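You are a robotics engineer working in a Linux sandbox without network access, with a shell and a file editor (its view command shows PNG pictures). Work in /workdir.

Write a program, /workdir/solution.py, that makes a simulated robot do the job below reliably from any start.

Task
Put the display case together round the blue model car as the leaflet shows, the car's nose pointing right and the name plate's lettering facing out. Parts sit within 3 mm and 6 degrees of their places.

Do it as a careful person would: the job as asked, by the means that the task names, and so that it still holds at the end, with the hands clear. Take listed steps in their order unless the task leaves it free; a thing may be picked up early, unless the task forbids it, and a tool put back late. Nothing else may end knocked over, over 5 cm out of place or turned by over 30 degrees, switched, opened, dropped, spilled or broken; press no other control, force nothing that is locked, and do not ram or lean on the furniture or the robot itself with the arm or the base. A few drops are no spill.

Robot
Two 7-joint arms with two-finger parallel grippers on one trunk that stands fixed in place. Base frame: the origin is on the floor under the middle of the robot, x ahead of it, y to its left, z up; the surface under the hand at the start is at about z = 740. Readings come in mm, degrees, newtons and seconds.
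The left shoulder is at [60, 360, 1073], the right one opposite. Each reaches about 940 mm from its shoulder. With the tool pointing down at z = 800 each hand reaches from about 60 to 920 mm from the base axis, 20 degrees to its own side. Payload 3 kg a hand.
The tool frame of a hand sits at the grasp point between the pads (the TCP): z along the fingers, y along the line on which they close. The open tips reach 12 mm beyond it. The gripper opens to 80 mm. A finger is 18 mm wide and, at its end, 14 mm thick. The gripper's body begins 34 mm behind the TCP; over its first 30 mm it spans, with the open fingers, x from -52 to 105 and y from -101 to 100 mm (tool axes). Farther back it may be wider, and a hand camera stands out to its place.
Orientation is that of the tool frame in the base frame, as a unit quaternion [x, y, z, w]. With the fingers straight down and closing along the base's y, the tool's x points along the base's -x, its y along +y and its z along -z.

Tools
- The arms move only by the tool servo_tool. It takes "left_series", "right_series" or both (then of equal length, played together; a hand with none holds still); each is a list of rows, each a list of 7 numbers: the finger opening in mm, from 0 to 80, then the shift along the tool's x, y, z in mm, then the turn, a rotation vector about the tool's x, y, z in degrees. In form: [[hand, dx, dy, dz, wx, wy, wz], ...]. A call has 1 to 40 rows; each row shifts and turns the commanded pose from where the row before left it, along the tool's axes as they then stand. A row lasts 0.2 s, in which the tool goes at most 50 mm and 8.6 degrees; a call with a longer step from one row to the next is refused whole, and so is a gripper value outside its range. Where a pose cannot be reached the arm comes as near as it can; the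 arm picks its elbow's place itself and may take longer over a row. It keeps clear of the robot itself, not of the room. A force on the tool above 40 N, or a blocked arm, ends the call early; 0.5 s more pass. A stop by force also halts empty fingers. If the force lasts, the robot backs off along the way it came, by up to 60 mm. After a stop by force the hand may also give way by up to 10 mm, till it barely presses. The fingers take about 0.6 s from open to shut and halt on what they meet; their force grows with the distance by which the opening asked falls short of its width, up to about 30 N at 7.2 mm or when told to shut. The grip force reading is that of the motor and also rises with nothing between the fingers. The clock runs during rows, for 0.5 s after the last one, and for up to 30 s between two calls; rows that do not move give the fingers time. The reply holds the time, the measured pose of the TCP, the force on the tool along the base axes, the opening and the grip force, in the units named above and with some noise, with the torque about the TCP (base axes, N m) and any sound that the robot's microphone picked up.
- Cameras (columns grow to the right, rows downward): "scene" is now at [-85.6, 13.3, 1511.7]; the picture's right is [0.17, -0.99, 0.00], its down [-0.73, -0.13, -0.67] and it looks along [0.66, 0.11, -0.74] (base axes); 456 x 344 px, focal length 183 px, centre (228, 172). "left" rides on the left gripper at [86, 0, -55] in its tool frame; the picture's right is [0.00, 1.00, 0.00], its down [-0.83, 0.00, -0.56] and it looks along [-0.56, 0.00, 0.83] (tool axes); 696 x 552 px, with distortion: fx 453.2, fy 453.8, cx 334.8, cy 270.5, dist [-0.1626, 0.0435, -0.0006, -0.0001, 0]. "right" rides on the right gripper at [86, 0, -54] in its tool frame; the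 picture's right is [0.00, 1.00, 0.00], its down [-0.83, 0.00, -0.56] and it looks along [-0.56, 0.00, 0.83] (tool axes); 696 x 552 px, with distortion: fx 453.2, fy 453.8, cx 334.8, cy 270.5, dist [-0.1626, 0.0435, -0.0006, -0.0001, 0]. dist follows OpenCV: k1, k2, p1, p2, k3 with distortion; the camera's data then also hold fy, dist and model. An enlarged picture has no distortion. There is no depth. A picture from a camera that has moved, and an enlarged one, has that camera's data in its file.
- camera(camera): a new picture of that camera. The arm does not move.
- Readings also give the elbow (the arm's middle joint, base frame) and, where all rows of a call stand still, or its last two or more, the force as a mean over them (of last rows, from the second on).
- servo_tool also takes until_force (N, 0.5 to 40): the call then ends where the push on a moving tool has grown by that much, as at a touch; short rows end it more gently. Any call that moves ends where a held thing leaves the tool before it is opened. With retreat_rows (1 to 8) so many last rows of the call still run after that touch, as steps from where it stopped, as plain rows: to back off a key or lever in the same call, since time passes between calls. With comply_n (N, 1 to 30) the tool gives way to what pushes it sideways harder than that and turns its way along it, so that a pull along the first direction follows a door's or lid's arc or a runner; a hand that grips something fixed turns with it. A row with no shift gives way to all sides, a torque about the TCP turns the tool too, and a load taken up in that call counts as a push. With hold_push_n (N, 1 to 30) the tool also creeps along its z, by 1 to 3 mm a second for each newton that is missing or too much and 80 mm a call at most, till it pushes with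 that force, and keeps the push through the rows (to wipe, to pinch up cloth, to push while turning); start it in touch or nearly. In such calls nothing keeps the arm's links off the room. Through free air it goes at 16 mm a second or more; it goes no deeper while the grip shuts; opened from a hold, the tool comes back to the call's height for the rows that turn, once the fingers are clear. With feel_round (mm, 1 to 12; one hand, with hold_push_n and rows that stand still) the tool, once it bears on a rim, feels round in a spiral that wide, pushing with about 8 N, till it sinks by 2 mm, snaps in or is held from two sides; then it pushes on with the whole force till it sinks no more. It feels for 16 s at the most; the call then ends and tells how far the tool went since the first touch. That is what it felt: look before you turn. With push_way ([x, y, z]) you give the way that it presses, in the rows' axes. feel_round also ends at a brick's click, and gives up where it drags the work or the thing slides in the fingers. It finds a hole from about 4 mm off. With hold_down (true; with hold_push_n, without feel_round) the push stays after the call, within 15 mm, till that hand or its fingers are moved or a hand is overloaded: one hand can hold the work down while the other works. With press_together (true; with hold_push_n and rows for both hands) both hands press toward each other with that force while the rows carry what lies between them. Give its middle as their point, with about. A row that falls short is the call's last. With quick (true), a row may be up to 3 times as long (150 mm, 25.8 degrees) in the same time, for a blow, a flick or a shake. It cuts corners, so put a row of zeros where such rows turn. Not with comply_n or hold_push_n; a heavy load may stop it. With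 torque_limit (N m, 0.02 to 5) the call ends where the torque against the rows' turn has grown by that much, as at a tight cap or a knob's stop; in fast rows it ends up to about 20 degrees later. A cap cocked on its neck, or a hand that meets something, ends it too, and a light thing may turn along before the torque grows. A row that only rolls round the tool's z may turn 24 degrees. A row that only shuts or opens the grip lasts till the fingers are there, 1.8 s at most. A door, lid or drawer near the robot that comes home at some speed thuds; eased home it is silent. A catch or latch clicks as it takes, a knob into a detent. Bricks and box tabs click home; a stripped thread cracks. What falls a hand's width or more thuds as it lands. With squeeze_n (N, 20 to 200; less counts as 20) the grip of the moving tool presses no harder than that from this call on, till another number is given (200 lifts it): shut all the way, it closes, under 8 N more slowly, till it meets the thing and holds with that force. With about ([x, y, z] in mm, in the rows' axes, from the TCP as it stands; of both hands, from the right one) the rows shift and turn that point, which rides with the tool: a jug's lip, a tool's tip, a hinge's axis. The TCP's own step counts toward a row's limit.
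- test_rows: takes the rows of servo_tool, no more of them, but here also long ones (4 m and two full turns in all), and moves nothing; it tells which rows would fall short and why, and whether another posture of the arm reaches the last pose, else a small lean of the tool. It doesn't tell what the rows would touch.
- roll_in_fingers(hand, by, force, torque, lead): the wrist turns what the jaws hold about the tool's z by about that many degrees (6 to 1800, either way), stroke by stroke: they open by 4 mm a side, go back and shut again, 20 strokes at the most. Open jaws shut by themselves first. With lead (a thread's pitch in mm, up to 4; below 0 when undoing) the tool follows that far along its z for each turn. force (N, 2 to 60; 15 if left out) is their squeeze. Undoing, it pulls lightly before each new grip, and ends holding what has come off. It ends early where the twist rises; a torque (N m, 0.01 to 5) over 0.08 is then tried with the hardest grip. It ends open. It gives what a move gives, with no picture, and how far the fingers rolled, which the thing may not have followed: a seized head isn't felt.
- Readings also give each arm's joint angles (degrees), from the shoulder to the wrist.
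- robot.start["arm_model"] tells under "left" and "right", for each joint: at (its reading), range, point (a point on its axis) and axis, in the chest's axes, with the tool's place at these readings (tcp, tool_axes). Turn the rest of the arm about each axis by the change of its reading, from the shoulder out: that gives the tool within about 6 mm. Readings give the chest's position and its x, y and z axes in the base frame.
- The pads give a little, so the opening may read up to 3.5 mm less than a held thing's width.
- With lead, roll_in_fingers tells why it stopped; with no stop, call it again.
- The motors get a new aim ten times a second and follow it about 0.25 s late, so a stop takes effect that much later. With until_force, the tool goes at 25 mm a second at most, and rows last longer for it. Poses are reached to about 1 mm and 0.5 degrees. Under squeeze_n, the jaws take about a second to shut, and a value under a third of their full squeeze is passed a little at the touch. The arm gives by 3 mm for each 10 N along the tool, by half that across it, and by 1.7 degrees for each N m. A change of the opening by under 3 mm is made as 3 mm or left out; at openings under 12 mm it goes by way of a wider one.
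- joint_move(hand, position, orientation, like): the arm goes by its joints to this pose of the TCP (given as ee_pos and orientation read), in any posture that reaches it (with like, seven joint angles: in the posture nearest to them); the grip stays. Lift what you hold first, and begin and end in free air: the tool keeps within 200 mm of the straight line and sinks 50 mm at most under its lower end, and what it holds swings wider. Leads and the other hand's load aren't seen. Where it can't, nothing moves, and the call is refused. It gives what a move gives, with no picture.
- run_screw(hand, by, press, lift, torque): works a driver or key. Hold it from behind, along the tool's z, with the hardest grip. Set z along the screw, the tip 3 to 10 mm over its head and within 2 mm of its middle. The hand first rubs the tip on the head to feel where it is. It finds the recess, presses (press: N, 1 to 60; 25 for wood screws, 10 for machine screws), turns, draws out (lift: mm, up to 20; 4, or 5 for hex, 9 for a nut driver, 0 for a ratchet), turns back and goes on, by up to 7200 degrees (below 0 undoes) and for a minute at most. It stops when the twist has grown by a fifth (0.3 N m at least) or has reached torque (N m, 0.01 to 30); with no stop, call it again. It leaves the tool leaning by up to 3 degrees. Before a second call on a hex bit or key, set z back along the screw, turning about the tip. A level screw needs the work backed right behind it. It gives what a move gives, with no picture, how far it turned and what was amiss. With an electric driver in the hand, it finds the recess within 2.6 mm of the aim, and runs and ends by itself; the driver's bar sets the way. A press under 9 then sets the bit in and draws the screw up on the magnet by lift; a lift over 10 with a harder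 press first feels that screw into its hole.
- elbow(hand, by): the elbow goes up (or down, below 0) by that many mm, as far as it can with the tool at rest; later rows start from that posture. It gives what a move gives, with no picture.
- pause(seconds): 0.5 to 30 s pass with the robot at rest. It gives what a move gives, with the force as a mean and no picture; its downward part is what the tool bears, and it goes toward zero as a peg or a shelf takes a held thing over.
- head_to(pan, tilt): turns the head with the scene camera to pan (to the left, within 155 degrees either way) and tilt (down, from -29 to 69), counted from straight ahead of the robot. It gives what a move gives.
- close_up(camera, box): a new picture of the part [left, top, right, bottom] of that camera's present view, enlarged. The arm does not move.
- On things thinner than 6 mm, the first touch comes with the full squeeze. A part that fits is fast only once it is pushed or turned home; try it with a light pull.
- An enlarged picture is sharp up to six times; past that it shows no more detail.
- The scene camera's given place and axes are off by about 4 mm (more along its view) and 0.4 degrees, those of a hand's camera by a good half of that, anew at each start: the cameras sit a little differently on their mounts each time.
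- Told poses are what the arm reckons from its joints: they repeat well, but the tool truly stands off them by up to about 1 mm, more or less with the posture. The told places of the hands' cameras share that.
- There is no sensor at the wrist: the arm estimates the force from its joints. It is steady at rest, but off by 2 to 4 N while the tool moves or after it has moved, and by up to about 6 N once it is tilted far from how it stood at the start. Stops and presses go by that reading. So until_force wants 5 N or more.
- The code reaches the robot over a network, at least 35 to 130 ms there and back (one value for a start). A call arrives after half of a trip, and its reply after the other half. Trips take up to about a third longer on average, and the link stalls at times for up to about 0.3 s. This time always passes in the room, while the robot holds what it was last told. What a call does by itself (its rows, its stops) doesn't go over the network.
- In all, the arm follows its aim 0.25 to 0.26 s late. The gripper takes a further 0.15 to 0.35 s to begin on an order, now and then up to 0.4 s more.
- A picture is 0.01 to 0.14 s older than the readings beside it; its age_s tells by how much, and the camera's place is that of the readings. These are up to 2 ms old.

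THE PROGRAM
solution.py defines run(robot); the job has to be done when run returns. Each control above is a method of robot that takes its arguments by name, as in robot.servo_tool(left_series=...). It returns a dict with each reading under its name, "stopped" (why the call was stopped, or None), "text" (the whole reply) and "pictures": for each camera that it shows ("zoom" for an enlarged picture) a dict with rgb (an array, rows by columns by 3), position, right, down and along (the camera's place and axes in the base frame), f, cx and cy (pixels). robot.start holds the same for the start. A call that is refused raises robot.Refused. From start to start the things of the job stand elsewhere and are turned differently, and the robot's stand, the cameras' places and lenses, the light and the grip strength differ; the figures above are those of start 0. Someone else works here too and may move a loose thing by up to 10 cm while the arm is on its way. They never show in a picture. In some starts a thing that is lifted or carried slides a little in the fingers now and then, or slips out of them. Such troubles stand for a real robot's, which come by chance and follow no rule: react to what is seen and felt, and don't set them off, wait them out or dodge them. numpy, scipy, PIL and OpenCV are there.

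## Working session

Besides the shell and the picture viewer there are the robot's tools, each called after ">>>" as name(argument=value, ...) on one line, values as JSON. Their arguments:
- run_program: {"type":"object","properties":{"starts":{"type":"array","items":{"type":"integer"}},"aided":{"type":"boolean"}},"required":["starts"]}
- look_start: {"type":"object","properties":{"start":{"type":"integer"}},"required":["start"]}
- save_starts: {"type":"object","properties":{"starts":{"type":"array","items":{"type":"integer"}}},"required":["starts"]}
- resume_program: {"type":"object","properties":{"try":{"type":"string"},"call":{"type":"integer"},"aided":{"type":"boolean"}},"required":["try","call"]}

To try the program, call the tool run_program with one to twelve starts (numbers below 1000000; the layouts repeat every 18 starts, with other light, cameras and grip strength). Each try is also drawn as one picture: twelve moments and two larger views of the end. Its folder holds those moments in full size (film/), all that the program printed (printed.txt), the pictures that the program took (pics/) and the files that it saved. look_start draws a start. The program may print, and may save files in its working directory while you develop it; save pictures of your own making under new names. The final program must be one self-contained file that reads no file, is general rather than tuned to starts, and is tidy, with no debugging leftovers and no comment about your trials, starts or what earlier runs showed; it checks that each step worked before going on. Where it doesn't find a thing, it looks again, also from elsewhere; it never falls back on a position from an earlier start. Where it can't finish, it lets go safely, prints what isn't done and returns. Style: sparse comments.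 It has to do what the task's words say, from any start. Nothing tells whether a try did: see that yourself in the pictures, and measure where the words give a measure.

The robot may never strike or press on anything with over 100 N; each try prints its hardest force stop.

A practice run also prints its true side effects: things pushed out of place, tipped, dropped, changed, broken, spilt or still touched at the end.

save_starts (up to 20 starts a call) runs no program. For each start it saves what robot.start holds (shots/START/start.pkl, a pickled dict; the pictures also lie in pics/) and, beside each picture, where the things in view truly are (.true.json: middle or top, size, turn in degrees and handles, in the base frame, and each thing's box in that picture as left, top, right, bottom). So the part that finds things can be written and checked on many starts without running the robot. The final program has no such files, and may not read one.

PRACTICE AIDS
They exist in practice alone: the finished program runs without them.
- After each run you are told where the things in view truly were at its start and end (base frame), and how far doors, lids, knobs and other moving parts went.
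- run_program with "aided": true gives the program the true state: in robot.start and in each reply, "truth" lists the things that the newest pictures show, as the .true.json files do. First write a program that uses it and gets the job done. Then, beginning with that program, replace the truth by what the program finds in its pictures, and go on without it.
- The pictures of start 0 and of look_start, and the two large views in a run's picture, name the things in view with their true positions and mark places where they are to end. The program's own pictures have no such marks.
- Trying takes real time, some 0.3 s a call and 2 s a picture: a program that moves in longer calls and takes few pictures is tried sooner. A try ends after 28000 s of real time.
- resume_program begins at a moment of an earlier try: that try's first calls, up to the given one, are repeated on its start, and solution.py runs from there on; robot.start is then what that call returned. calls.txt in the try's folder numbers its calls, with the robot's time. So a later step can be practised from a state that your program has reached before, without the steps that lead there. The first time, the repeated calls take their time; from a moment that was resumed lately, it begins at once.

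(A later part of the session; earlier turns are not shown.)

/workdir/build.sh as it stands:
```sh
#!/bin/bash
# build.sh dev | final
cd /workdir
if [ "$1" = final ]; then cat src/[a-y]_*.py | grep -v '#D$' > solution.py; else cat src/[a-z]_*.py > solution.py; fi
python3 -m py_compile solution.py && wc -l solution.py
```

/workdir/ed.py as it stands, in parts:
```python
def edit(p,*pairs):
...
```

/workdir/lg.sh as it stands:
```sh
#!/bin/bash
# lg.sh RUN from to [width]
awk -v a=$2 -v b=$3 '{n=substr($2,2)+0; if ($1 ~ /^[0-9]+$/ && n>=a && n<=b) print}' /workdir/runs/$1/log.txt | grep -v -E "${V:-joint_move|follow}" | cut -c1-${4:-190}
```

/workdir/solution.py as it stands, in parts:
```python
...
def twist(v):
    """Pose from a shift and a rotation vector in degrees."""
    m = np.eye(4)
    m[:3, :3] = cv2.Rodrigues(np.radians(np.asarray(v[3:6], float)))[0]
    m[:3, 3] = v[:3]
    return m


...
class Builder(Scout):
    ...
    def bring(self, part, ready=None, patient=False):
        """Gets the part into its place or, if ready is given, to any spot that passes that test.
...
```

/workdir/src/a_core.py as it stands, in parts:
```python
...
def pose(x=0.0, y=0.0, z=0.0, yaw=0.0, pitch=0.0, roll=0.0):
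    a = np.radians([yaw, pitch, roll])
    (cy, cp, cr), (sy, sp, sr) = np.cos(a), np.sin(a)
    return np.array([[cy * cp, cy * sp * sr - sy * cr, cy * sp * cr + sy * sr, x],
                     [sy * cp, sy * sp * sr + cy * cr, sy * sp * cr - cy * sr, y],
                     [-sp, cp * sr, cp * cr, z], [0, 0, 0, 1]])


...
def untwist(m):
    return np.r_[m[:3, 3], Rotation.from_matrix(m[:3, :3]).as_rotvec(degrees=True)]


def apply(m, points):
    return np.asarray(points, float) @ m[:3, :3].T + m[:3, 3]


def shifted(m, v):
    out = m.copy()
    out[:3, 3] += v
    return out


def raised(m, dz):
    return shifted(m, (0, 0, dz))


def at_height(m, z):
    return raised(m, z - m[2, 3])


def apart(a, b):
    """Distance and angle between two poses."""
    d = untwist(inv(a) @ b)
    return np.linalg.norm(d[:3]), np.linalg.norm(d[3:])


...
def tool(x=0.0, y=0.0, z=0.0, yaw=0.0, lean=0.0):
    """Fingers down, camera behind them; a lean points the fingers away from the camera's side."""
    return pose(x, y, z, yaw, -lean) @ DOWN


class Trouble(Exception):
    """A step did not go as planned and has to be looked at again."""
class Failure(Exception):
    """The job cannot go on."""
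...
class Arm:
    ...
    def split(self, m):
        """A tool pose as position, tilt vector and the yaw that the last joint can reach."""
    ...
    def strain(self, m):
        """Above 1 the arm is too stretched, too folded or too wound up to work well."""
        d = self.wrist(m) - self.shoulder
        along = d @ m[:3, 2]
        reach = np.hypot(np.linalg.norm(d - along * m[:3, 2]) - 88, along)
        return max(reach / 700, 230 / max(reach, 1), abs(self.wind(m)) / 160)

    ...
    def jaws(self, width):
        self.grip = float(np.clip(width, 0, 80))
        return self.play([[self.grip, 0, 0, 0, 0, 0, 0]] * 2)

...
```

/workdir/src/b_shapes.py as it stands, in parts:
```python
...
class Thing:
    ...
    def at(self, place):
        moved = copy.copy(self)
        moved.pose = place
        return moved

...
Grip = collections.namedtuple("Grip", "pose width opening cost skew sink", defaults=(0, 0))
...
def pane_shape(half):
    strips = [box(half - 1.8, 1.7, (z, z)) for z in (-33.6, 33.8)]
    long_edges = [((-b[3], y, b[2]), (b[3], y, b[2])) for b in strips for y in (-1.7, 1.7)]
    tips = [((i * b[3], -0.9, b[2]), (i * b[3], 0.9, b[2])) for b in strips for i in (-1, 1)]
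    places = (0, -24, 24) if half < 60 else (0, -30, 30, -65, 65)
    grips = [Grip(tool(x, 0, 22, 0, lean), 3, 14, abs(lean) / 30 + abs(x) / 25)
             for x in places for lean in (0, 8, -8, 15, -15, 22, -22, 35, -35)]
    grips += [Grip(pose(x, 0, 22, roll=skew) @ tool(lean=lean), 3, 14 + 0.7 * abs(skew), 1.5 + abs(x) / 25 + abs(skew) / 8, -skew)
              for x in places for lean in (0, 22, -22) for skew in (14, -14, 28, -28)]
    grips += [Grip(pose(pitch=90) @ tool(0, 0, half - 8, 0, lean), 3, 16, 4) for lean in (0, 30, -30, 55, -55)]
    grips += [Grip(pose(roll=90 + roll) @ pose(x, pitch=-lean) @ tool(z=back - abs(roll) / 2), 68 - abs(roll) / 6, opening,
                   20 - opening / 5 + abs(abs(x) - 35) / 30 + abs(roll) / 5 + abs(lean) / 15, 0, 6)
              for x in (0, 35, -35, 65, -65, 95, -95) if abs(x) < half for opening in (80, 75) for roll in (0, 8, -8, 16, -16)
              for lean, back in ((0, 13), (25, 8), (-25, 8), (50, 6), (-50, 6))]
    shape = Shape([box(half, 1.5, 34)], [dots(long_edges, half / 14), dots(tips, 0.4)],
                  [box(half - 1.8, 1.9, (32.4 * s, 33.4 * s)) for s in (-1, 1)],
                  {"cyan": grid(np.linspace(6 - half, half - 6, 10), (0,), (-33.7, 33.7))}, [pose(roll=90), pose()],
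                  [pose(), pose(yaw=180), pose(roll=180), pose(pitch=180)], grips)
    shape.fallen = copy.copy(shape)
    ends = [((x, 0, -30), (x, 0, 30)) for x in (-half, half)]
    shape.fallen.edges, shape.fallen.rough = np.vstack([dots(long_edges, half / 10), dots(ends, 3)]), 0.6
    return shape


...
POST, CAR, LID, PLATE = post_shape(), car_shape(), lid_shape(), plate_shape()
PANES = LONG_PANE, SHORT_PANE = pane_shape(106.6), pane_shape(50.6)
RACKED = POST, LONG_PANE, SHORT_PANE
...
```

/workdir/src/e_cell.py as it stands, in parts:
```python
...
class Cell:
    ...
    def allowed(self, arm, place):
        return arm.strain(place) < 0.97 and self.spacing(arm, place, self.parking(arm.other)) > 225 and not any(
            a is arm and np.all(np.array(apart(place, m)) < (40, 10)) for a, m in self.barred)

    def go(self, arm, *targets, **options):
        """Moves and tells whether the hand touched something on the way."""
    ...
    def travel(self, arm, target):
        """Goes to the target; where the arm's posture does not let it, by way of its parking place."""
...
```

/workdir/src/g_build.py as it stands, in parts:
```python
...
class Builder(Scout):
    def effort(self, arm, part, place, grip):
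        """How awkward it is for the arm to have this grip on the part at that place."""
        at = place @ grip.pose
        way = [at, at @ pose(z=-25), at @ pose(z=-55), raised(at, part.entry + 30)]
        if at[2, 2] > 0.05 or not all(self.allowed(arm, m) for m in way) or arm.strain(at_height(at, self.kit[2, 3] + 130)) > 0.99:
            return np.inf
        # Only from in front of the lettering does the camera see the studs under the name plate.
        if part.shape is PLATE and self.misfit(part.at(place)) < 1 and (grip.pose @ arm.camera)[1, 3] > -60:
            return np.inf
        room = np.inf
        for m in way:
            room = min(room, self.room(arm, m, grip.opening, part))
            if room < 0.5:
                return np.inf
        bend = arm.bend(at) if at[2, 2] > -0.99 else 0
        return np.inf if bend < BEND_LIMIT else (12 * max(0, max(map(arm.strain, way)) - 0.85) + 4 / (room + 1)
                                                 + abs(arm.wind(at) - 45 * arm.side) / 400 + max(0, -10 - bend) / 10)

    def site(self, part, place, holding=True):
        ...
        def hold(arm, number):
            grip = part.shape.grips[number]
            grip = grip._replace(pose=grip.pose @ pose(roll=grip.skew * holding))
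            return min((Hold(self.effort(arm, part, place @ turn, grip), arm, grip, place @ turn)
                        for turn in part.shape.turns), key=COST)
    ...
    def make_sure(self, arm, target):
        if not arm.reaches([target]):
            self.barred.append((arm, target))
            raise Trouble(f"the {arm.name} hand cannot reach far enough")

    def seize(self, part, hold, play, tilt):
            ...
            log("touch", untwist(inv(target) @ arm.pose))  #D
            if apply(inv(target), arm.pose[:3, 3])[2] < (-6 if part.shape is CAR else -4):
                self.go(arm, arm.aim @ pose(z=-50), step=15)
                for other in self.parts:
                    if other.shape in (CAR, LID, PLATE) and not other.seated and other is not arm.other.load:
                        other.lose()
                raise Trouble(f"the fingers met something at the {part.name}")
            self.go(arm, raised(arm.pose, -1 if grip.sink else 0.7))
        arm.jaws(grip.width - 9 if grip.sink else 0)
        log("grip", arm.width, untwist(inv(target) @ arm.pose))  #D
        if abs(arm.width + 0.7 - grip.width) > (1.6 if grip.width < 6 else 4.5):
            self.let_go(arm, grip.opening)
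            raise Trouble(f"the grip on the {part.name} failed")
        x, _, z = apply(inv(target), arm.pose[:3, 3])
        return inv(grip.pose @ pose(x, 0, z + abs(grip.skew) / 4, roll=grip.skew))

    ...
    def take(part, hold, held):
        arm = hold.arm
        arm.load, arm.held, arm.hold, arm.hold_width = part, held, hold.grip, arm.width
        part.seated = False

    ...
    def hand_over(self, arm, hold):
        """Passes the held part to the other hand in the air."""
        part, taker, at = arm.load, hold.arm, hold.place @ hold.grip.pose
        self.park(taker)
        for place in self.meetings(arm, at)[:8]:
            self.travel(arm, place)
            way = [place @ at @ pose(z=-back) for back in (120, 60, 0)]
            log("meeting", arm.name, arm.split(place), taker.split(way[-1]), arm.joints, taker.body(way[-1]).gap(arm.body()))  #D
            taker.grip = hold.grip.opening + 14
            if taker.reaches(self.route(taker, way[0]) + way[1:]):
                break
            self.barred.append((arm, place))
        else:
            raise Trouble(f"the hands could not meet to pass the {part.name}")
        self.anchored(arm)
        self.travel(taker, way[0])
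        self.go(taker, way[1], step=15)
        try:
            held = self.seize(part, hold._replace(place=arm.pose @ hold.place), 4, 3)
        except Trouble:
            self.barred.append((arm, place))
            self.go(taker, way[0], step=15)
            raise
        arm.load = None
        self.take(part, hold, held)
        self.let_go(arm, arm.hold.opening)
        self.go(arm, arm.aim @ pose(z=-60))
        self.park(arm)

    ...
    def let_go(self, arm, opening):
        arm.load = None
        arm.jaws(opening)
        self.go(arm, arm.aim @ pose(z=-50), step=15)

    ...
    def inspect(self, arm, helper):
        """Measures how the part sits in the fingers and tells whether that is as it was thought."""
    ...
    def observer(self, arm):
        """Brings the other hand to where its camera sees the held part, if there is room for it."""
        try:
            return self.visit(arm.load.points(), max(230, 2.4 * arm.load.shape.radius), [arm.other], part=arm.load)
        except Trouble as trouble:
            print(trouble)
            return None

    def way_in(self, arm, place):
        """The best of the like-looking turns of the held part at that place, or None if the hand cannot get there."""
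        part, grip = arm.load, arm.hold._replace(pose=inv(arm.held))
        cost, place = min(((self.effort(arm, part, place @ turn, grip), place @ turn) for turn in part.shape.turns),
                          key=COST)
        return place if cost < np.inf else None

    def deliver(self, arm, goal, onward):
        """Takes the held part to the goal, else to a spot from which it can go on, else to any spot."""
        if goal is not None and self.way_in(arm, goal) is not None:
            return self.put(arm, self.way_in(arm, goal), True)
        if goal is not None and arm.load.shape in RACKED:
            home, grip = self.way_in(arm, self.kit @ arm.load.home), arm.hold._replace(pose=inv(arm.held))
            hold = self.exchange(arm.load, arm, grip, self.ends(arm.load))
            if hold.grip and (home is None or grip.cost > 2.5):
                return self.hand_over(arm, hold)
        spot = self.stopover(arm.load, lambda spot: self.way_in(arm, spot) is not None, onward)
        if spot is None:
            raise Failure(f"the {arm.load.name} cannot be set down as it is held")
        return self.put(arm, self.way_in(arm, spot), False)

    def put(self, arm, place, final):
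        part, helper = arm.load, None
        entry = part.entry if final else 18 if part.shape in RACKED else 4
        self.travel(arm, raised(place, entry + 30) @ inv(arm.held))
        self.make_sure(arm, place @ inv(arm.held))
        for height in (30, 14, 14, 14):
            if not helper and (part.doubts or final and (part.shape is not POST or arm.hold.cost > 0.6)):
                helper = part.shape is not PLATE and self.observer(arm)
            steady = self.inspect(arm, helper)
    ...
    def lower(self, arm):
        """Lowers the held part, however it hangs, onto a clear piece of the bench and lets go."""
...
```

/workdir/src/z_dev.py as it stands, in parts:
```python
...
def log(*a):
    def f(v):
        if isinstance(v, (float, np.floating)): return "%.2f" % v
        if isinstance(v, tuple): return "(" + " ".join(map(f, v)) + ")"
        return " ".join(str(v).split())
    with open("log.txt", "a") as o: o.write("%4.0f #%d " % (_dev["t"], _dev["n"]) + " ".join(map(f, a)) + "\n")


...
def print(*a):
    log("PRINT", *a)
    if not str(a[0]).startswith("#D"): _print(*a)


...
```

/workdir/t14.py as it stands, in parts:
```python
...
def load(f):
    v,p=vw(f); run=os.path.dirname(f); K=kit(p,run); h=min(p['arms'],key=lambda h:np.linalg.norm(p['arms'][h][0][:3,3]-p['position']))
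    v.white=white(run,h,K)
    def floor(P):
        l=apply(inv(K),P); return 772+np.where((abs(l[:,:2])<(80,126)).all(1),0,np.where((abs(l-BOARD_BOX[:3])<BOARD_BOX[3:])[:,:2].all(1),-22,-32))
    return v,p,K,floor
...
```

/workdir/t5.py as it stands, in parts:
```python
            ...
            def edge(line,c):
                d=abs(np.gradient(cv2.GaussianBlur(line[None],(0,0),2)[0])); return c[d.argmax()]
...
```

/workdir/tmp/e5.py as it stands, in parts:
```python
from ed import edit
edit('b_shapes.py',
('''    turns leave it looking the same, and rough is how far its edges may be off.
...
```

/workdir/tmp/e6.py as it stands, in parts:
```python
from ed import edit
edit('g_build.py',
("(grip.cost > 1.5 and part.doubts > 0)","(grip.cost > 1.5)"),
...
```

```bash
cd /workdir
cat > st.py <<'E'
import sys,glob,re,collections
import numpy as np
S=collections.defaultdict(list)
for r in sys.argv[1:]:
  for d in sorted(glob.glob(f'/workdir/runs/{r}*')):
    name=None; hov=None; miss=0
    for l in open(d+'/log.txt'):
        w=l.split()
        if len(w)<3: continue
        nums=[float(x) for x in re.findall(r'-?\d+\.\d*',l)]
        if w[2]=='inspect': name=w[3]+w[4] if not w[4].isdigit() else w[3]; ins=nums
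        if w[2]=='plan': miss=0; plan=nums
        if w[2]=='hover': hov=nums
        if w[2]=='down':
            S[name].append((d[-11:],miss,nums,hov,plan)); miss+=nums[0]>3
for k,v in S.items():
    f=[x for x in v if x[1]==0]; bad=[x for x in f if x[2][0]>3]
    print(k,len(f),'first-try misses',len(bad),'hover mean',np.mean([x[3] for x in f],0).round(2),'>0.8: %d'%sum(max(x[3][:2])>.8 for x in f))
    for x in bad: print('   ',x[0],x[2][:7],x[2][7:],'hov',x[3],'cost',x[4][1])
E
python st.py 036 044 045; cat res.py; cat tmp/then.py
```

```text
nameplate 72 first-try misses 0 hover mean [0.34 0.34 0.39] >0.8: 0
cornerpost 117 first-try misses 4 hover mean [0.36 0.35 0.3 ] >0.8: 0
    036_start19 [14.39, -0.26, 0.58, 14.39, 0.2, 0.12, 0.26] [-0.1, 0.2, 0.9] hov [0.27, 0.27, 0.65] cost 0.0
    045_start38 [15.13, 0.29, 0.53, 15.13, -0.19, -0.11, -0.18] [0.3, -0.8, -0.8] hov [0.13, 0.29, 0.9] cost 1.0
    045_start40 [15.16, -0.4, 0.3, 15.16, -0.15, -0.06, 0.16] [-1.9, 1.7, 2.9] hov [0.4, 0.44, 0.08] cost 0.27
    045_start41 [15.47, 0.11, -0.82, 15.47, 0.01, -0.08, 0.09] [2.3, -1.6, 1.6] hov [0.37, 0.18, 0.19] cost 0.73
car 32 first-try misses 0 hover mean [0.53 0.37 0.77] >0.8: 1
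longpane 59 first-try misses 4 hover mean [0.56 0.32 0.54] >0.8: 9
    045_start37 [32.63, 0.84, -1.52, 32.63, -0.17, 0.71, 0.15] [1.0, 0.7, 2.2] hov [0.21, 0.25, 0.32] cost 0.0
    045_start41 [41.6, 0.25, -0.31, 41.6, -0.15, 0.18, -0.0] [2.7, -3.0, 2.7] hov [0.61, 0.23, 1.05] cost 5.85
    045_start47 [11.49, 1.49, -0.53, 11.49, -0.02, -0.24, 0.21] [0.3, 4.6, -1.1] hov [0.9, 0.09, 0.4] cost 0.0
    045_start47 [31.25, -0.86, 0.27, 31.25, 0.06, -0.66, 0.36] [-0.1, -1.0, 4.4] hov [0.98, 0.13, 0.7] cost 6.0
shortpane 56 first-try misses 1 hover mean [0.35 0.42 0.45] >0.8: 1
    045_start37 [68.38, -0.12, -0.02, 68.38, 0.34, -0.04, -0.17] [-1.0, 0.5, 1.2] hov [0.35, 0.65, 0.17] cost 0.0
lid 28 first-try misses 0 hover mean [0.58 0.42 0.89] >0.8: 8


# dev: go on from the state of an earlier try
def _resume(self):
    import glob
    folder = glob.glob("/workdir/runs/" + _FROM[0])[0]
    for n in range(1, _FROM[1] + 1):
        d = pickle.load(open(f"{folder}/v{n:03d}.pkl", "rb"))
        arm = self.arms[d["arm"] == "right"]
        arm.mount, arm.white = d["mount"], d["white"]
    self.lay_out(d["kit"])
    self.plinth.pose = self.studs.pose = d["plinth"]
    for arm in self.arms:
        arm.camera = arm.camera @ arm.mount
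    for p, (m, s) in zip(self.parts, d["parts"]):
        p.pose, p.seated = m, s
    self.arms[0].call("pause", seconds=0.5)
    for arm in self.arms:
        arm.aim, arm.grip = arm.pose, 80.0
    _then(self)


_init = Builder.__init__


def _initing(self, robot, parts):
    robot.start = pickle.load(open(f"/workdir/shots/{_FROM[2]}/start.pkl", "rb"))
    _init(self, robot, parts)


Builder.__init__, Builder.assemble = _initing, _resume
_FROM = ("040_start9", 82, 9)
_go = Cell.go
def _going(self, arm, *t, **o):
    r = _go(self, arm, *t, **o)
    if o.get("step") == 2 or not o and len(t) == 1 and arm.width < 3: log("go", r, o.get("until_force"), arm.pose[:3, 3], arm.force, (t[-1] - arm.pose)[:3, 3])
    return r
Cell.go = _going
def _then(self):
    part = next(p for p in self.parts if p.pose is None)
    part.pose = self.kit @ twist([4.08,-147.09,-15,-61.93,79.68,-79.67])
    self.bring(part)
    raise Failure("end")
```

```bash
cd /workdir && cat > tmp/e1.py <<'E'
from ed import edit
edit('b_shapes.py',
("""    grips += [Grip(pose(x, 0, 22, roll=skew) @ tool(lean=lean), 3, 14 + 0.7 * abs(skew), 1.5 + abs(x) / 25 + abs(skew) / 8, -skew)
""","""    grips += [Grip(tool(x, 0, 22, 0, lean) @ pose(roll=-skew), 3, 14 + 0.7 * abs(skew), 1.5 + abs(x) / 25 + abs(skew) / 8, skew)
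"""))
edit('g_build.py',
("""        if at[2, 2] > 0.05 or not all(self.allowed(arm, m) for m in way) or arm.strain(at_height(at, self.kit[2, 3] + 130)) > 0.99:
            return np.inf
""","""        if (at[2, 2] > 0.05 or grip.skew * place[2, 1] > 0.3 or not all(self.allowed(arm, m) for m in way)
                or arm.strain(at_height(at, self.kit[2, 3] + 130)) > 0.99):
            return np.inf
"""),
("""            grip = grip._replace(pose=grip.pose @ pose(roll=grip.skew * holding))
""","""            if holding:
                grip = grip._replace(pose=grip.pose @ pose(roll=grip.skew), skew=0)
"""),
("""        arm.jaws(grip.width - 9 if grip.sink else 0)
""","""        if grip.skew:
            # One finger stands the leaning pane up about its lower edge.
            foot = apply(inv(grip.pose), (grip.pose[0, 3], 0, -part.shape.boxes[0, 5]))
            target = target @ pose(*foot - apply(pose(roll=-grip.skew), foot))
            self.go(arm, target, step=3, until_force=10)
        arm.jaws(grip.width - 9 if grip.sink else 0)
"""),
("pose(x, 0, z + abs(grip.skew) / 4, roll=grip.skew))","pose(x, 0, z, roll=grip.skew))"),
("arm.load, arm.held, arm.hold, arm.hold_width = part, held, hold.grip, arm.width","arm.load, arm.held, arm.hold, arm.hold_width = part, held, hold.grip._replace(skew=0), arm.width"),
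("""        if spot is None:
            raise Failure(f"the {arm.load.name} cannot be set down as it is held")
        return self.put(arm, self.way_in(arm, spot), False)
""","""        return self.lower(arm) if spot is None else self.put(arm, self.way_in(arm, spot), False)
"""),
(("    def put(self, arm, place, final):","        self.let_go(arm, arm.hold.opening)\n        arm.jaws(80)"),
'''    def line_up(self, arm, place):
        """Takes the held part to a place close by, and again while the joints lag behind."""
        part = arm.load
        for _ in range(7):
            self.go(arm, place @ inv(arm.held), step=5, turn=3, until_force=10)
            off = apply(part.pose, part.shape.corners) - apply(place, part.shape.corners)
            log("hover", np.abs(off).max(0))  #D
            if abs(off[:, :2]).max() < (0.6 if part.shape in RACKED else 0.9) or off[:, 2].min() > 3:
                return

    def insert(self, arm, place, entry, helper, final):
        """Lowers the held part into its seat and tells whether it has come to bear there."""
        def down(height, force):
            return self.go(arm, raised(place, height) @ inv(arm.held), step=3, until_force=force)

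        part, held = arm.load, arm.held
        if part.shape in PANES and helper:
            # An end that misses its slot turns the pane in the fingers without any force to be felt.
            down(entry - 8, 8)
            self.inspect(arm, helper)
            if apart(held, arm.held)[1] > 2.5 or part.pose[2, 3] > place[2, 3] + entry - 2:
                return False
        touched = down(-7 if final else -20, 8)
        for force in (14, 20):
            if final and touched and 2 < part.pose[2, 3] - place[2, 3] < entry - 1.5:
                log("again", force, untwist(inv(place) @ part.pose), arm.force)  #D
                touched = down(-10, force)
        log("down", touched, part.pose[2, 3] - place[2, 3], untwist(inv(place) @ part.pose), arm.force)  #D
        return touched and part.pose[2, 3] - place[2, 3] < (3 if final else 6)

    def put(self, arm, place, final):
        part, helper = arm.load, None
        entry = part.entry if final else 18 if part.shape in RACKED else 4
        self.travel(arm, raised(place, entry + 30) @ inv(arm.held))
        self.make_sure(arm, place @ inv(arm.held))
        for height in (30, 14, 14, 14):
            if not helper and (part.doubts or final and (part.shape is not POST or arm.hold.cost > 0.6)):
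                helper = part.shape is not PLATE and self.observer(arm)
            steady = self.inspect(arm, helper)
            if steady and (height < 30 or part.shape is not POST):
                break
            self.go(arm, raised(place, entry + 14) @ inv(arm.held), step=5, turn=3, until_force=10)
        if not steady and (part.misses or part.shape in RACKED and arm.hold.cost > 1.4):
            print(f"the {part.name} does not sit in the fingers as thought")
            return self.lower(arm)
        aim = shifted(place, apply(pose(yaw=137 * part.misses), (1.5 * (part.misses > 1), 0, 0)))
        self.line_up(arm, raised(aim, entry + 5))
        if not self.insert(arm, aim, entry, helper, final):
            part.doubts += 1
            part.misses += 1
            self.go(arm, raised(arm.aim, place[2, 3] + entry + 30 - part.pose[2, 3]), step=8)
            raise Trouble(f"the {part.name} did not go home")
'''))
E
python tmp/e1.py; cat ed.py; grep -n "def put" -A32 src/g_build.py | tail -12; grep -n "" runs/045_start38/calls.txt | sed -n 118,135p | cut -c1-120
```

```text
def edit(p,*pairs):
    p='/workdir/src/'+p; s=open(p).read()
    for a,b in pairs:
        if isinstance(a,tuple):
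            i=s.index(a[0]); j=s.index(a[1],i) if a[1] else len(s); s=s[:i]+b+s[j:]
        else:
            assert a in s,(p,a); s=s.replace(a,b)
    open(p,'w').write(s)
465-            raise Trouble(f"the {part.name} did not go home")
466-        self.let_go(arm, arm.hold.opening)
467-        arm.jaws(80)
468-        part.pose, part.doubts, part.misses = place if final or part.shape in RACKED else self.settled(part, place), 0, 0
469-        self.check(part, arm)
470-
471-    def check(self, part, arm):
472-        """Sees whether a part stands where it was put; where in doubt, also from elsewhere."""
473-        views = [self.anchored(arm)]
474-        while True:
475-            fit = locate(part, views[-2:], (2, 2, 1.5, 1.5, 1.5, 1.5), pose(*part.pose[:3, 3]))
476-            log("check", fit.count, fit.match, fit.x[:6], self.misfit(part.at(fit.pose)))  #D
118:118 161.2 s servo_tool
119:119 162.6 s servo_tool
120:120 164.4 s servo_tool
121:121 166.2 s servo_tool
122:122 166.3 s camera
123:123 166.8 s test_rows
124:124 170.1 s servo_tool
125:125 170.2 s test_rows
126:126 172.6 s servo_tool
127:127 172.7 s camera
128:128 172.9 s test_rows
129:129 175.7 s servo_tool
130:130 175.8 s camera
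131:131 176.0 s test_rows
132:132 180.4 s servo_tool
133:133 180.5 s camera
134:134 180.7 s test_rows
135:135 183.3 s servo_tool
```

```bash
cd /workdir && cat > tmp/then.py <<'E'
_FROM = ("045_start38", 33, 2)
def _then(self):
    self.parts[1].seated = True
    for p in self.parts[2:9]: self.bring(p)
    raise Failure("end")
E
./build.sh dev; cat res.py tmp/then.py >> solution.py; awk '{n=substr($2,2)+0; if (n>=96 && n<=97) print}' runs/045_start41/log.txt | cut -c1-100; grep -n "camera" runs/045_start41/calls.txt | awk '$2>420 && $2<452' 
```

```text
2019 solution.py
 507 #96 anchor right 498 0.70 [-1.66 0.43 -1.17 -0.03 -0.08 0.07] [0.13 0.19 0.2 ]
 507 #96 recognise long pane ([0.79 0.67 0.73 0.75] 0.84 0.55 0.00) [ 17.02 -163.26 7.02 138.56 20.8
 515 #97 anchor right 331 0.74 [-0.83 -1.29 -1.21 0.07 0.16 -0.01] [0.17 0.11 0.24]
 515 #97 recognise long pane ([0.79 0.66 0.72 0.75 0.69] 0.89 0.54 0.00) [ 16.58 -162.21 6.72 138.58
 515 #97 FOUND long pane [ 17. -162. 7.] tilt 40
 515 #97 plan long pane left 0.81 5.85 [ 607.69 -52.34 795.95 -17.03 -28.65 -0. -157.63] [ 52.27 5.3
 515 #97 follow right 10 -26.89 61.35 3 [ 43.1 35. -15.4 94. 11.4 52.5 83.5]
 519 #97 !! joint_move right None [] [652.53 -14.54 910.3 ] [34.6 34. -5.2 94.4 3.8 51.8 87.9]
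 521 #97 !! joint_move right None [] [652.83 -13.84 910.5 ] [ 18.5 34.8 13.8 94.1 -10.1 52.4 96.1]
322:322 423.7 s camera
325:325 427.5 s camera
328:328 433.2 s camera
331:331 441.2 s camera
334:334 447.6 s camera
```

>>> resume_program(try="045_start38", call=122)

```text
start 38: the program ran to its end; ended at 583 s after 321 calls; force stops 0; side effects: none; picture: runs/046_start38/film.png
truly, at the start (base frame, mm): slotted corner post middle [815.0, 205.0, 793.0], turned -90.0 degrees; slotted corner post middle [815.0, 155.0, 793.0], turned -90.0 degrees; slotted corner post middle [815.0, 105.0, 793.0], turned -90.0 degrees; slotted corner post middle [815.0, 55.0, 793.0], turned -90.0 degrees; blue model car middle [653.0, -257.0, 769.0], turned -113.0 degrees; long clear pane middle [690.0, -60.0, 784.0], turned 0.0 degrees; long clear pane middle [690.0, -100.0, 784.0], turned 0.0 degrees; short clear pane middle [802.0, 300.0, 784.0], turned 0.0 degrees; short clear pane middle [802.0, 260.0, 784.0], turned 0.0 degrees; clear case lid middle [644.0, 413.0, 766.0], turned -10.0 degrees; name plate middle [626.0, 276.0, 759.0], turned -9.0 degrees; case plinth middle [657.0, 115.0, 765.0], turned -90.0 degrees; display case project board middle [710.0, 105.0, 754.0], turned -90.0 degrees
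truly, at the end (base frame, mm): slotted corner post middle [721.0, 225.0, 797.0], turned 0.0 degrees; slotted corner post middle [613.0, 225.0, 797.0], turned -90.0 degrees; slotted corner post middle [613.0, 5.0, 797.0], turned -90.0 degrees; slotted corner post middle [721.0, 5.0, 797.0], turned -90.0 degrees; blue model car middle [666.0, 115.0, 796.0], turned -90.0 degrees; long clear pane middle [721.0, 115.0, 806.0], turned -90.0 degrees; long clear pane middle [614.0, 115.0, 806.0], turned 90.0 degrees; short clear pane middle [667.0, 225.0, 806.0], turned 0.0 degrees; short clear pane middle [668.0, 5.0, 806.0], turned 0.0 degrees; clear case lid middle [644.0, 413.0, 766.0], turned -10.0 degrees; name plate middle [497.0, 235.0, 749.0], turned -90.0 degrees
the long pane slipped from the fingers
Stopped: end
Not done: lid, name plate
```

```bash
cd /workdir && grep -E " (again|down|hover|inspect|PRINT) " runs/046_start38/log.txt | cut -c1-150 | grep -v "hover" | head -50; grep -c hover runs/046_start38/log.txt
```

```text
 200 #7 inspect corner post 175 [0.64 0.63] [-1.02 -0.12 -0.67 0.15 0.37 -0.05] [ 0.28 -0.06 -0.34] 
 202 #9 inspect corner post 174 [0.6 0.61] [ 0.08 -0.04 0.46 -0.03 -0.08 -0.05] [-0.31 -0.07 -0.04] 
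 206 #9 down True 0.15 [-0.37 -0.06 0.15 -0.16 0.09 0.28] [ 0.1 -1.9 3.1]
 243 #17 inspect corner post 148 [0.69 0.57] [-0.2 -0.28 -0.03 0.02 0.02 -0.07] [0.29 0.05 0.27] 
 246 #19 inspect corner post 156 [0.64 0.57] [-0.15 0.57 -0.14 -0.07 -0.12 -0.18] [ 0.25 -0.01 0.04] 
 256 #19 down True -0.12 [ 0.48 0.56 -0.12 -0.01 0.24 -0.1 ] [ 0.9 -1.9 0.8]
 301 #27 inspect car 315 [0.78 0.74] [ 0.98 -1.27 -0.05 0.22 -0.09 -0.47] [-0.62 0.45 0.31] 
 306 #27 down True -0.27 [-0.07 0.78 -0.27 0.25 0.2 -0.17] [ 0.7 0.3 -0.2]
 345 #37 inspect long pane 124 [0.74 0.62 0.79 0.83] [ 0.47 -0.06 0.29 -0.07 0.04 -0.01] [0.14 0.47 0.57] 
 350 #41 inspect long pane 113 [0.71 0.74 0.81 0.91] [ 0.07 -0.26 -0.14 -0.06 -0.05 0.01] [0.22 0.09 0.68] 
 356 #41 down True 0.51 [ 0.7 0.16 0.51 0.01 0.04 -0.02] [-0.2 -1.8 -0.2]
 390 #47 PRINT the long pane slipped from the fingers
 455 #61 inspect long pane 96 [0.52 0.8 0.86 0.88] [ 0.59 -1.09 0.11 -0.11 -0.01 -0.12] [ 0.09 -0.59 0.55] 
 461 #65 inspect long pane 88 [0.74 0.87 0.95 0.74] [0.41 0.01 1.38 0.07 0.08 0.15] [ 0.07 -0.48 0.24] 
 467 #65 down True -1.08 [ 0.01 -0.92 -1.08 -0.22 -0.19 0.02] [-1.1 0.4 0.4]
 509 #75 inspect short pane 225 [0.62 0.66 0.79 0.74] [ 0.1 -0.09 0.05 -0.04 -0.17 0.06] [-0.4 0.33 -0.08] 
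 515 #79 inspect short pane 166 [0.77 0.7 0.77 0.68] [-0.04 -0.27 -0.3 0.04 -0.11 -0.05] [ 0.01 -0.06 -0. ] 
 521 #79 down True 0.36 [ 0.57 -0.23 0.36 0.17 -0.31 0.1 ] [-0.5 -2.3 0.3]
 559 #89 inspect short pane 215 [0.8 0.64 0.81 0.73] [-0.3 -0.59 0.68 0.01 0.32 0.07] [-0.61 0.31 0.67] 
 564 #93 inspect short pane 146 [0.76 0.65 0.69 0.62] [ 0.21 0.38 -0.34 -0.05 -0.28 0. ] [-0.27 0.32 0.58] 
 570 #93 down True 0.11 [ 0.16 -0.33 0.11 0.15 0.03 -0.06] [-0.9 -1.3 0. ]
 575 #94 PRINT Stopped: end
 583 #94 PRINT Not done: lid, name plate
14
```

```bash
cd /workdir && V="joint_move|follow|anchor" ./lg.sh 046_start38 42 53 230; echo; V="joint_move|follow|anchor" ./lg.sh 045_start38 105 111 230; grep -h "left the tool" runs/0{36,44,45}_*/log.txt | cut -c1-200 | sed 's/the held thing left the tool; the commanded pose is now the measured one//'
```

```text
 361 #42 check 50 0.93 [-0.47 -0. -0.49 -0.17 -0.17 0.06] 0.68
 361 #42 plan long pane right 0.47 0.27 [689.87 -99.74 805.63 0.01 -8. 0. 0.04] [ 3.06 0. 21.79 0. 8. 0. ]
 382 #46 pick long pane right 74 [0.79] [ 0.58 0.22 -0.12 -0.05 0.01 0.01]
 384 #47 pick long pane right 124 [0.79 0.63] [ 0.1 0.05 -0.24 -0.04 -0.03 -0.03]
 388 #47 grip 2.90 [-0.07 -0.4 -0.02 0.08 -0.18 0.06]
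 390 #47 !! servo_tool right stopped in row 6 (right hand): the held thing left the tool; the commanded pose is now the measured one [] [ 690.44 -100.01 834.91] [ 30.2 38.1 -7.9 102.7 2.6 31.9 22.2]
 390 #47 PRINT the long pane slipped from the fingers
 403 #50 trace long pane 0.65 [ 32.03 -215.42 13.35 -1.31 0.16 0.11]
 411 #51 recognise long pane ([0.09 0.1 0.06 0.92] 0.90 0.65 0.06) [ 32.84 -214.53 11.96 -0. 0. -179.91]
 418 #52 recognise long pane ([0.09 0.09 0.06 0.91 0.92] 0.90 0.65 0.06) [ 32.33 -215.02 12.25 -0.01 0.02 0.09]
 418 #52 FOUND long pane [ 32. -215. 12.] tilt 0
 418 #52 plan long pane right 0.77 0.00 [689.21 -99.76 805.89 -0.01 0.02 0. 0.13] [ 0. 0. 22. 0. 0. 0.]

 518 #105 check 50 0.91 [-0.16 -0. -0.61 -0.11 -0.07 0.23] 0.63
 518 #105 plan long pane right 0.47 0.27 [689.87 -99.74 805.63 0.01 -8. 0. 0.04] [ 3.06 0. 21.79 0. 8. 0. ]
 539 #109 pick long pane right 74 [0.76] [ 0.27 0.2 -0.25 -0.05 -0.07 -0.07]
 541 #110 pick long pane right 122 [0.78 0.65] [ 0.17 0.01 -0.3 -0.02 -0.07 0. ]
 545 #110 grip 2.90 [-0.16 0.1 0.09 0.07 -0.12 -0.07]
 547 #110 !! servo_tool right stopped in row 6 (right hand): the held thing left the tool; the commanded pose is now the measured one [] [690.32 -99.29 834.72] [ 28.8 38.2 -6.4 102.5 1.1 31.9 23. ]
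 547 #110 PRINT the long pane slipped from the fingers
  73 #13 !! servo_tool left stopped in row 4 (left hand):  [] [467. 270. 834.] [ 59.6 10.9 -42.9 152.4 21.2 20.6 -16.5]
 333 #66 !! servo_tool right stopped in row 5 (right hand):  [] [ 640.16 -211.66 836.84] [ 15.1 28.7 -0.7 116.4 0.7 34.8 14. ]
 227 #45 !! servo_tool right stopped in row 4 (right hand):  [] [ 545.3 -286.7 911.8] [ 5.4 4.9 3.2 139.3 -0.3 35.4 -171.1]
 281 #55 !! servo_tool right stopped in row 9 (right hand):  ['heard: thud'] [ 539.5 -231.7 924.7] [ -4.2 4.4 19. 137.7 -2.4 37.
 386 #73 !! servo_tool right stopped in row 5 (right hand):  [] [ 540.88 -159.58 836.03] [ 11. 19.5 11. 133. -8.5 28.2 29.2]
 659 #127 !! servo_tool left stopped in row 5 (left hand):  [] [608.8 362.4 905.4] [-11.4 14.6 10.4 126.3 2.3 40.6 -80.3]
  69 #13 !! servo_tool right stopped in row 6 (right hand):  [] [391.92 193.58 791.63] [ 55.9 40. 3.2 104.3 -3.3 35.5 23.2]
 121 #23 !! servo_tool right stopped in row 13 (right hand):  ['heard: thud'] [296.3 135.7 804.8] [ 49.8 27.6 13.6 126.3 -12.8 2
 446 #46 !! servo_tool left stopped in row 5 (left hand):  [] [299.1 375.2 770.1] [-30.7 9.7 23.4 167.3 -14.1 26.7 7.1]
 554 #103 !! servo_tool left stopped in row 6 (left hand):  [] [464.14 243.59 799.03] [ 37. 17.3 -24.2 146.2 79.5 36. -146.1]
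  83 #13 !! servo_tool right stopped in row 14 (right hand):  [] [367.9 198.5 848.8] [ 77.3 31.6 -13.7 113.4 -42.1 30.9 61. ]
 262 #52 !! servo_tool right stopped in row 15 (right hand):  [] [570.7 72.3 925.6] [ 26. 31. 16.4 98.3 -10.9 52.4 -35.8]
 547 #110 !! servo_tool right stopped in row 6 (right hand):  [] [690.32 -99.29 834.72] [ 28.8 38.2 -6.4 102.5 1.1 31.9 23. ]
 494 #92 !! servo_tool left stopped in row 6 (left hand):  [] [745.9 196.8 948.1] [ 34.8 33.1 -24.7 95.6 15.2 46.8 4.9]
 421 #82 !! servo_tool right stopped in row 10 (right hand):  ['heard: thud'] [669.3 -41.3 946.4] [27. 28.5 0.9 99. -1.8 46.4 4.
 574 #112 !! servo_tool left stopped in row 4 (left hand):  ['heard: thud'] [518. 179.1 912.1] [ 43.7 3. -26. 149.3 -39.8 8.4 56
```

```bash
cd /workdir && cat > tmp/then.py <<'E'
_FROM = ("045_start38", 33, 2)
_lu, _ins = Builder.line_up, Builder.insert
def _bias(self, part):
    k = self.parts.index(part)
    return np.array({2: (0, 1.4, 0), 3: (1.2, -1.2, 0), 4: (2, 2, 0), 5: (2.2, 0, 0), 6: (0, 2.8, 0), 7: (0, 2.2, 0), 8: (2.8, 0, 0), 9: (2, 1, 0)}[k]) * (part.misses == 0)
Builder.line_up = lambda s, a, p: _lu(s, a, shifted(p, _bias(s, a.load)))
Builder.insert = lambda s, a, p, *r: _ins(s, a, shifted(p, _bias(s, a.load)), *r)
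def _then(self):
    self.parts[1].seated = True
    for p in self.parts[2:10]: self.bring(p)
    raise Failure("end")
E
./build.sh dev; cat res.py tmp/then.py >> solution.py
```

```text
2019 solution.py
```

>>> resume_program(try="045_start38", call=122)

```text
start 38: the program ran to its end; ended at 666 s after 428 calls; force stops 0; side effects: none; picture: runs/047_start38/film.png
truly, at the start (base frame, mm): slotted corner post middle [815.0, 205.0, 793.0], turned -90.0 degrees; slotted corner post middle [815.0, 155.0, 793.0], turned -90.0 degrees; slotted corner post middle [815.0, 105.0, 793.0], turned -90.0 degrees; slotted corner post middle [815.0, 55.0, 793.0], turned -90.0 degrees; blue model car middle [653.0, -257.0, 769.0], turned -113.0 degrees; long clear pane middle [690.0, -60.0, 784.0], turned 0.0 degrees; long clear pane middle [690.0, -100.0, 784.0], turned 0.0 degrees; short clear pane middle [802.0, 300.0, 784.0], turned 0.0 degrees; short clear pane middle [802.0, 260.0, 784.0], turned 0.0 degrees; clear case lid middle [644.0, 413.0, 766.0], turned -10.0 degrees; name plate middle [626.0, 276.0, 759.0], turned -9.0 degrees; case plinth middle [657.0, 115.0, 765.0], turned -90.0 degrees; display case project board middle [710.0, 105.0, 754.0], turned -90.0 degrees
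truly, at the end (base frame, mm): slotted corner post middle [721.0, 225.0, 797.0], turned 0.0 degrees; slotted corner post middle [613.0, 225.0, 797.0], turned -90.0 degrees; slotted corner post middle [613.0, 5.0, 797.0], turned -90.0 degrees; slotted corner post middle [721.0, 5.0, 797.0], turned -90.0 degrees; blue model car middle [668.0, 116.0, 796.0], turned -90.0 degrees; long clear pane middle [721.0, 115.0, 806.0], turned -90.0 degrees; long clear pane middle [613.0, 115.0, 806.0], turned 90.0 degrees; short clear pane middle [667.0, 225.0, 806.0], turned 0.0 degrees; short clear pane middle [667.0, 5.0, 806.0], turned 0.0 degrees; clear case lid middle [668.0, 116.0, 849.0], turned -90.0 degrees; name plate middle [497.0, 235.0, 749.0], turned -90.0 degrees
the long pane did not go home
the long pane did not go home
the short pane did not go home
the short pane did not go home
Stopped: end
Not done: name plate
```

```bash
cd /workdir && grep -E " (again|down|inspect|PRINT|check) " runs/047_start38/log.txt | cut -c1-140 | head -70; cat > tmp/then.py <<'E'
_FROM = ("045_start41", 87, 5)
def _then(self):
    part = self.parts[6]
    part.pose = self.kit @ twist([15.89, -160.49, 5.71, 128.25, 18.62, 6.38])
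    self.bring(part)
    raise Failure("end")
E
./build.sh dev; cat res.py tmp/then.py >> solution.py
```

```text
 199 #7 inspect corner post 185 [0.64 0.58] [-1.31 -0.38 0.14 -0.25 0.79 -0.73] [ 0.69 -0.01 -0.86] 
 202 #9 inspect corner post 173 [0.65 0.62] [-0.18 0.62 -0.14 -0.18 0.2 -0.2 ] [-0.14 -0.34 -0.14] 
 206 #9 down True 0.07 [-0.09 -0.98 0.07 -0.31 0.12 0.14] [ 0.5 -5. 1.5]
 211 #10 check 125 0.73 [-0.33 0.24 -0.31 0.04 0.02 0.52] 0.52
 243 #17 inspect corner post 149 [0.69 0.6 ] [-0.3 -0.32 -0.29 0.07 -0.05 -0. ] [0.25 0.06 0.27] 
 246 #19 inspect corner post 156 [0.65 0.55] [ 0.15 0.41 0.24 -0.13 -0.04 -0.23] [0.21 0.02 0.14] 
 251 #19 again 14 [-0.31 0.73 14.92 0.06 0.19 0.26] [ 0.3 -0.3 -0.8]
 253 #19 down True -0.38 [-0.08 0.53 -0.38 0.01 0.43 -0.1 ] [0.3 1.8 2.1]
 258 #20 check 104 0.75 [-0.49 0.25 -0.28 0.03 -0.03 -0.2 ] 0.62
 299 #27 inspect car 317 [0.79 0.73] [ 0.12 -1.36 0.31 0.05 0. -0.62] [-0.74 0.13 0.47] 
 303 #27 down True 0.30 [ 0.26 -0.5 0.3 0.03 0.03 0.08] [-0.9 -1. -1.1]
 308 #28 check 226 0.79 [ 0.74 1.29 0.03 0.12 -0.04 -0.18] 1.49
 343 #37 inspect long pane 147 [0.85 0.62 0.82 0.91] [ 0.53 -0.12 0.2 0.02 0.15 0.03] [0.29 0.45 0.64] 
 352 #41 inspect long pane 138 [0.88 0.59 0.69 0.75] [ 0. -0.15 0.69 0.06 -1.87 -0.21] [0.13 0.02 0.25] 
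 358 #41 again 14 [ 0. 0.85 31.29 0.32 -1.2 0.1 ] [-1.2 -1.1 1. ]
 359 #41 again 20 [ 0.51 0.09 31.29 -0.08 -0.96 0.11] [-0.3 -0.8 0. ]
 361 #41 down True 31.79 [ 0.62 1.39 31.79 -0.08 -0.47 -0.14] [-0.6 -0.6 0.8]
 364 #41 PRINT the long pane did not go home
 371 #45 inspect long pane 143 [0.86 0.7 0.65 0.76] [ -0.25 0.21 -2.18 -0.03 -19.57 0.23] [0.2 0.06 0.46] SLID
 376 #49 inspect long pane 89 [0.71 0.47 0.81 0.68] [ 0.83 -0.26 0.07 -0.12 -0.15 -0.08] [0.08 0.04 0.23] 
 386 #53 inspect long pane 101 [0.83 0.7 0.85 0.67] [-0.97 0.06 -0.2 0. 0.46 -0.14] [ 0.13 -0.06 0.19] 
 394 #53 down True 0.16 [ 1.24 -0.02 0.16 0.15 0.05 -0.12] [-0.8 -1.3 0.6]
 399 #54 check 42 0.89 [-0.22 -0. -0.49 -0.16 -0.09 -0.12] 0.54
 437 #63 inspect long pane 165 [0.68 0.63 0.63 0.76] [ 0.36 -1. -0.01 -0.21 0.32 -0.23] [ 0.2 -0.38 0.53] 
 446 #67 inspect long pane 172 [0.61 0.75 0.77 0.7 ] [-0.1 -0.26 0.26 0.05 -2.82 0.19] [0.35 0.06 0.46] SLID
 449 #67 PRINT the long pane did not go home
 458 #71 inspect long pane 164 [0.64 0.6 0.7 0.77] [-0.15 0.12 0.02 -0.02 -0.26 0.01] [0.2 0.04 0.63] 
 467 #75 inspect long pane 168 [0.58 0.78 0.83 0.83] [-0.19 -0. -0.54 0.07 0.09 0.01] [0.23 0.03 0.57] 
 474 #75 down True 0.31 [ 0.31 -0.69 0.31 -0.01 -0.2 0.24] [-0.2 -1. -0.2]
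 479 #76 check 50 0.90 [ 0.48 0.01 -0.75 0.27 0.17 0.25] 0.89
 521 #85 inspect short pane 229 [0.65 0.68 0.9 0.85] [ 0.54 -0.34 -0.18 0.01 0.02 0.11] [0.54 0.21 0.15] 
 525 #89 inspect short pane 203 [0.78 0.66 0.66 0.74] [-0.62 0.18 -0.06 0. 0.07 -0.02] [-0.21 0.09 0.21] 
 528 #89 PRINT the short pane did not go home
 530 #93 inspect short pane 221 [0.68 0.64 0.91 0.7 ] [-0.24 0.05 0.14 0.06 0.04 -0.02] [-0.41 0.06 0.44] 
 540 #97 inspect short pane 167 [0.77 0.73 0.87 0.86] [-0.29 -0.38 0.22 0. -0.14 0. ] [-0.19 0.08 0.15] 
 548 #97 down True 0.60 [ 0.56 -0.59 0.6 -0.1 0.04 0.04] [ 0.1 -0.8 -0.5]
 553 #98 check 52 0.94 [ 0. -0.4 -0.78 0.17 -0.06 0.08] 0.88
 587 #107 inspect short pane 215 [0.77 0.66 0.93 0.83] [-0.41 -0.39 0.83 0.13 0.06 -0.02] [-0.49 0.32 0.59] 
 592 #111 inspect short pane 170 [0.75 0.66 0.74 0.62] [-0.15 0.41 -0.62 -0.04 -1.63 0.06] [-0.09 0.29 0.37] 
 595 #111 PRINT the short pane did not go home
 597 #115 inspect short pane 212 [0.75 0.66 0.85 0.75] [-0.16 -0.63 0.94 0.03 0.01 0.01] [-0.37 0.22 0.8 ] 
 603 #119 inspect short pane 150 [0.82 0.58 0.46 0.72] [-1.14 0.35 -0.03 -0.16 -0.9 -0.04] [0.11 0.26 0.5 ] 
 611 #119 down True 0.31 [ 1.83 0.09 0.31 0.2 -0.58 -0.13] [ 2.9 -0.3 2.7]
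 616 #120 check 62 0.94 [ 0. -0.5 -0.56 -0.58 -0.15 -0.15] 0.75
 649 #127 inspect lid 308 [0.63 0.58] [ 0.14 -0.17 -0.23 0.19 -0.32 0.15] [-0.13 0.25 -0.08] 
 655 #127 down True 0.09 [ 0.21 -0.56 0.09 -0. -0.15 -0.2 ] [-1.4 -1. -0.8]
 660 #128 check 208 0.79 [ 0.32 0.59 0.01 -0. 0.08 -0.02] 0.67
 660 #128 PRINT Stopped: end
 666 #128 PRINT Not done: name plate
2019 solution.py
```

>>> resume_program(try="045_start41", call=334)

```text
start 41: the program ran to its end; ended at 607 s after 151 calls; force stops 0; side effects: none; picture: runs/048_start41/film.png
truly, at the start (base frame, mm): slotted corner post middle [815.0, 205.0, 793.0], turned -90.0 degrees; slotted corner post middle [815.0, 155.0, 793.0], turned -90.0 degrees; slotted corner post middle [815.0, 105.0, 793.0], turned -90.0 degrees; slotted corner post middle [815.0, 55.0, 793.0], turned -90.0 degrees; blue model car middle [724.0, -248.0, 769.0], turned 126.0 degrees; long clear pane middle [690.0, -60.0, 784.0], turned 0.0 degrees; long clear pane middle [690.0, -100.0, 784.0], turned 0.0 degrees; short clear pane middle [802.0, 300.0, 784.0], turned 0.0 degrees; short clear pane middle [802.0, 260.0, 784.0], turned 0.0 degrees; clear case lid middle [641.0, 467.0, 766.0], turned 103.0 degrees; name plate middle [640.0, 283.0, 759.0], turned 0.0 degrees; case plinth middle [657.0, 115.0, 765.0], turned -90.0 degrees; display case project board middle [710.0, 105.0, 754.0], turned -90.0 degrees
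truly, at the end (base frame, mm): slotted corner post middle [613.0, 226.0, 797.0], turned -90.0 degrees; slotted corner post middle [613.0, 5.0, 797.0], turned -90.0 degrees; slotted corner post middle [721.0, 5.0, 797.0], turned -90.0 degrees; blue model car middle [668.0, 114.0, 796.0], turned -90.0 degrees; long clear pane middle [721.0, 115.0, 806.0], turned -90.0 degrees; long clear pane middle [613.0, 116.0, 806.0], turned 90.0 degrees; clear case lid middle [641.0, 468.0, 766.0], turned 103.0 degrees; name plate middle [497.0, 276.0, 749.0], turned -90.0 degrees
the long pane did not go home
the long pane did not go home
the long pane did not go home
Stopped: end
Not done: short pane, short pane, lid, name plate
```

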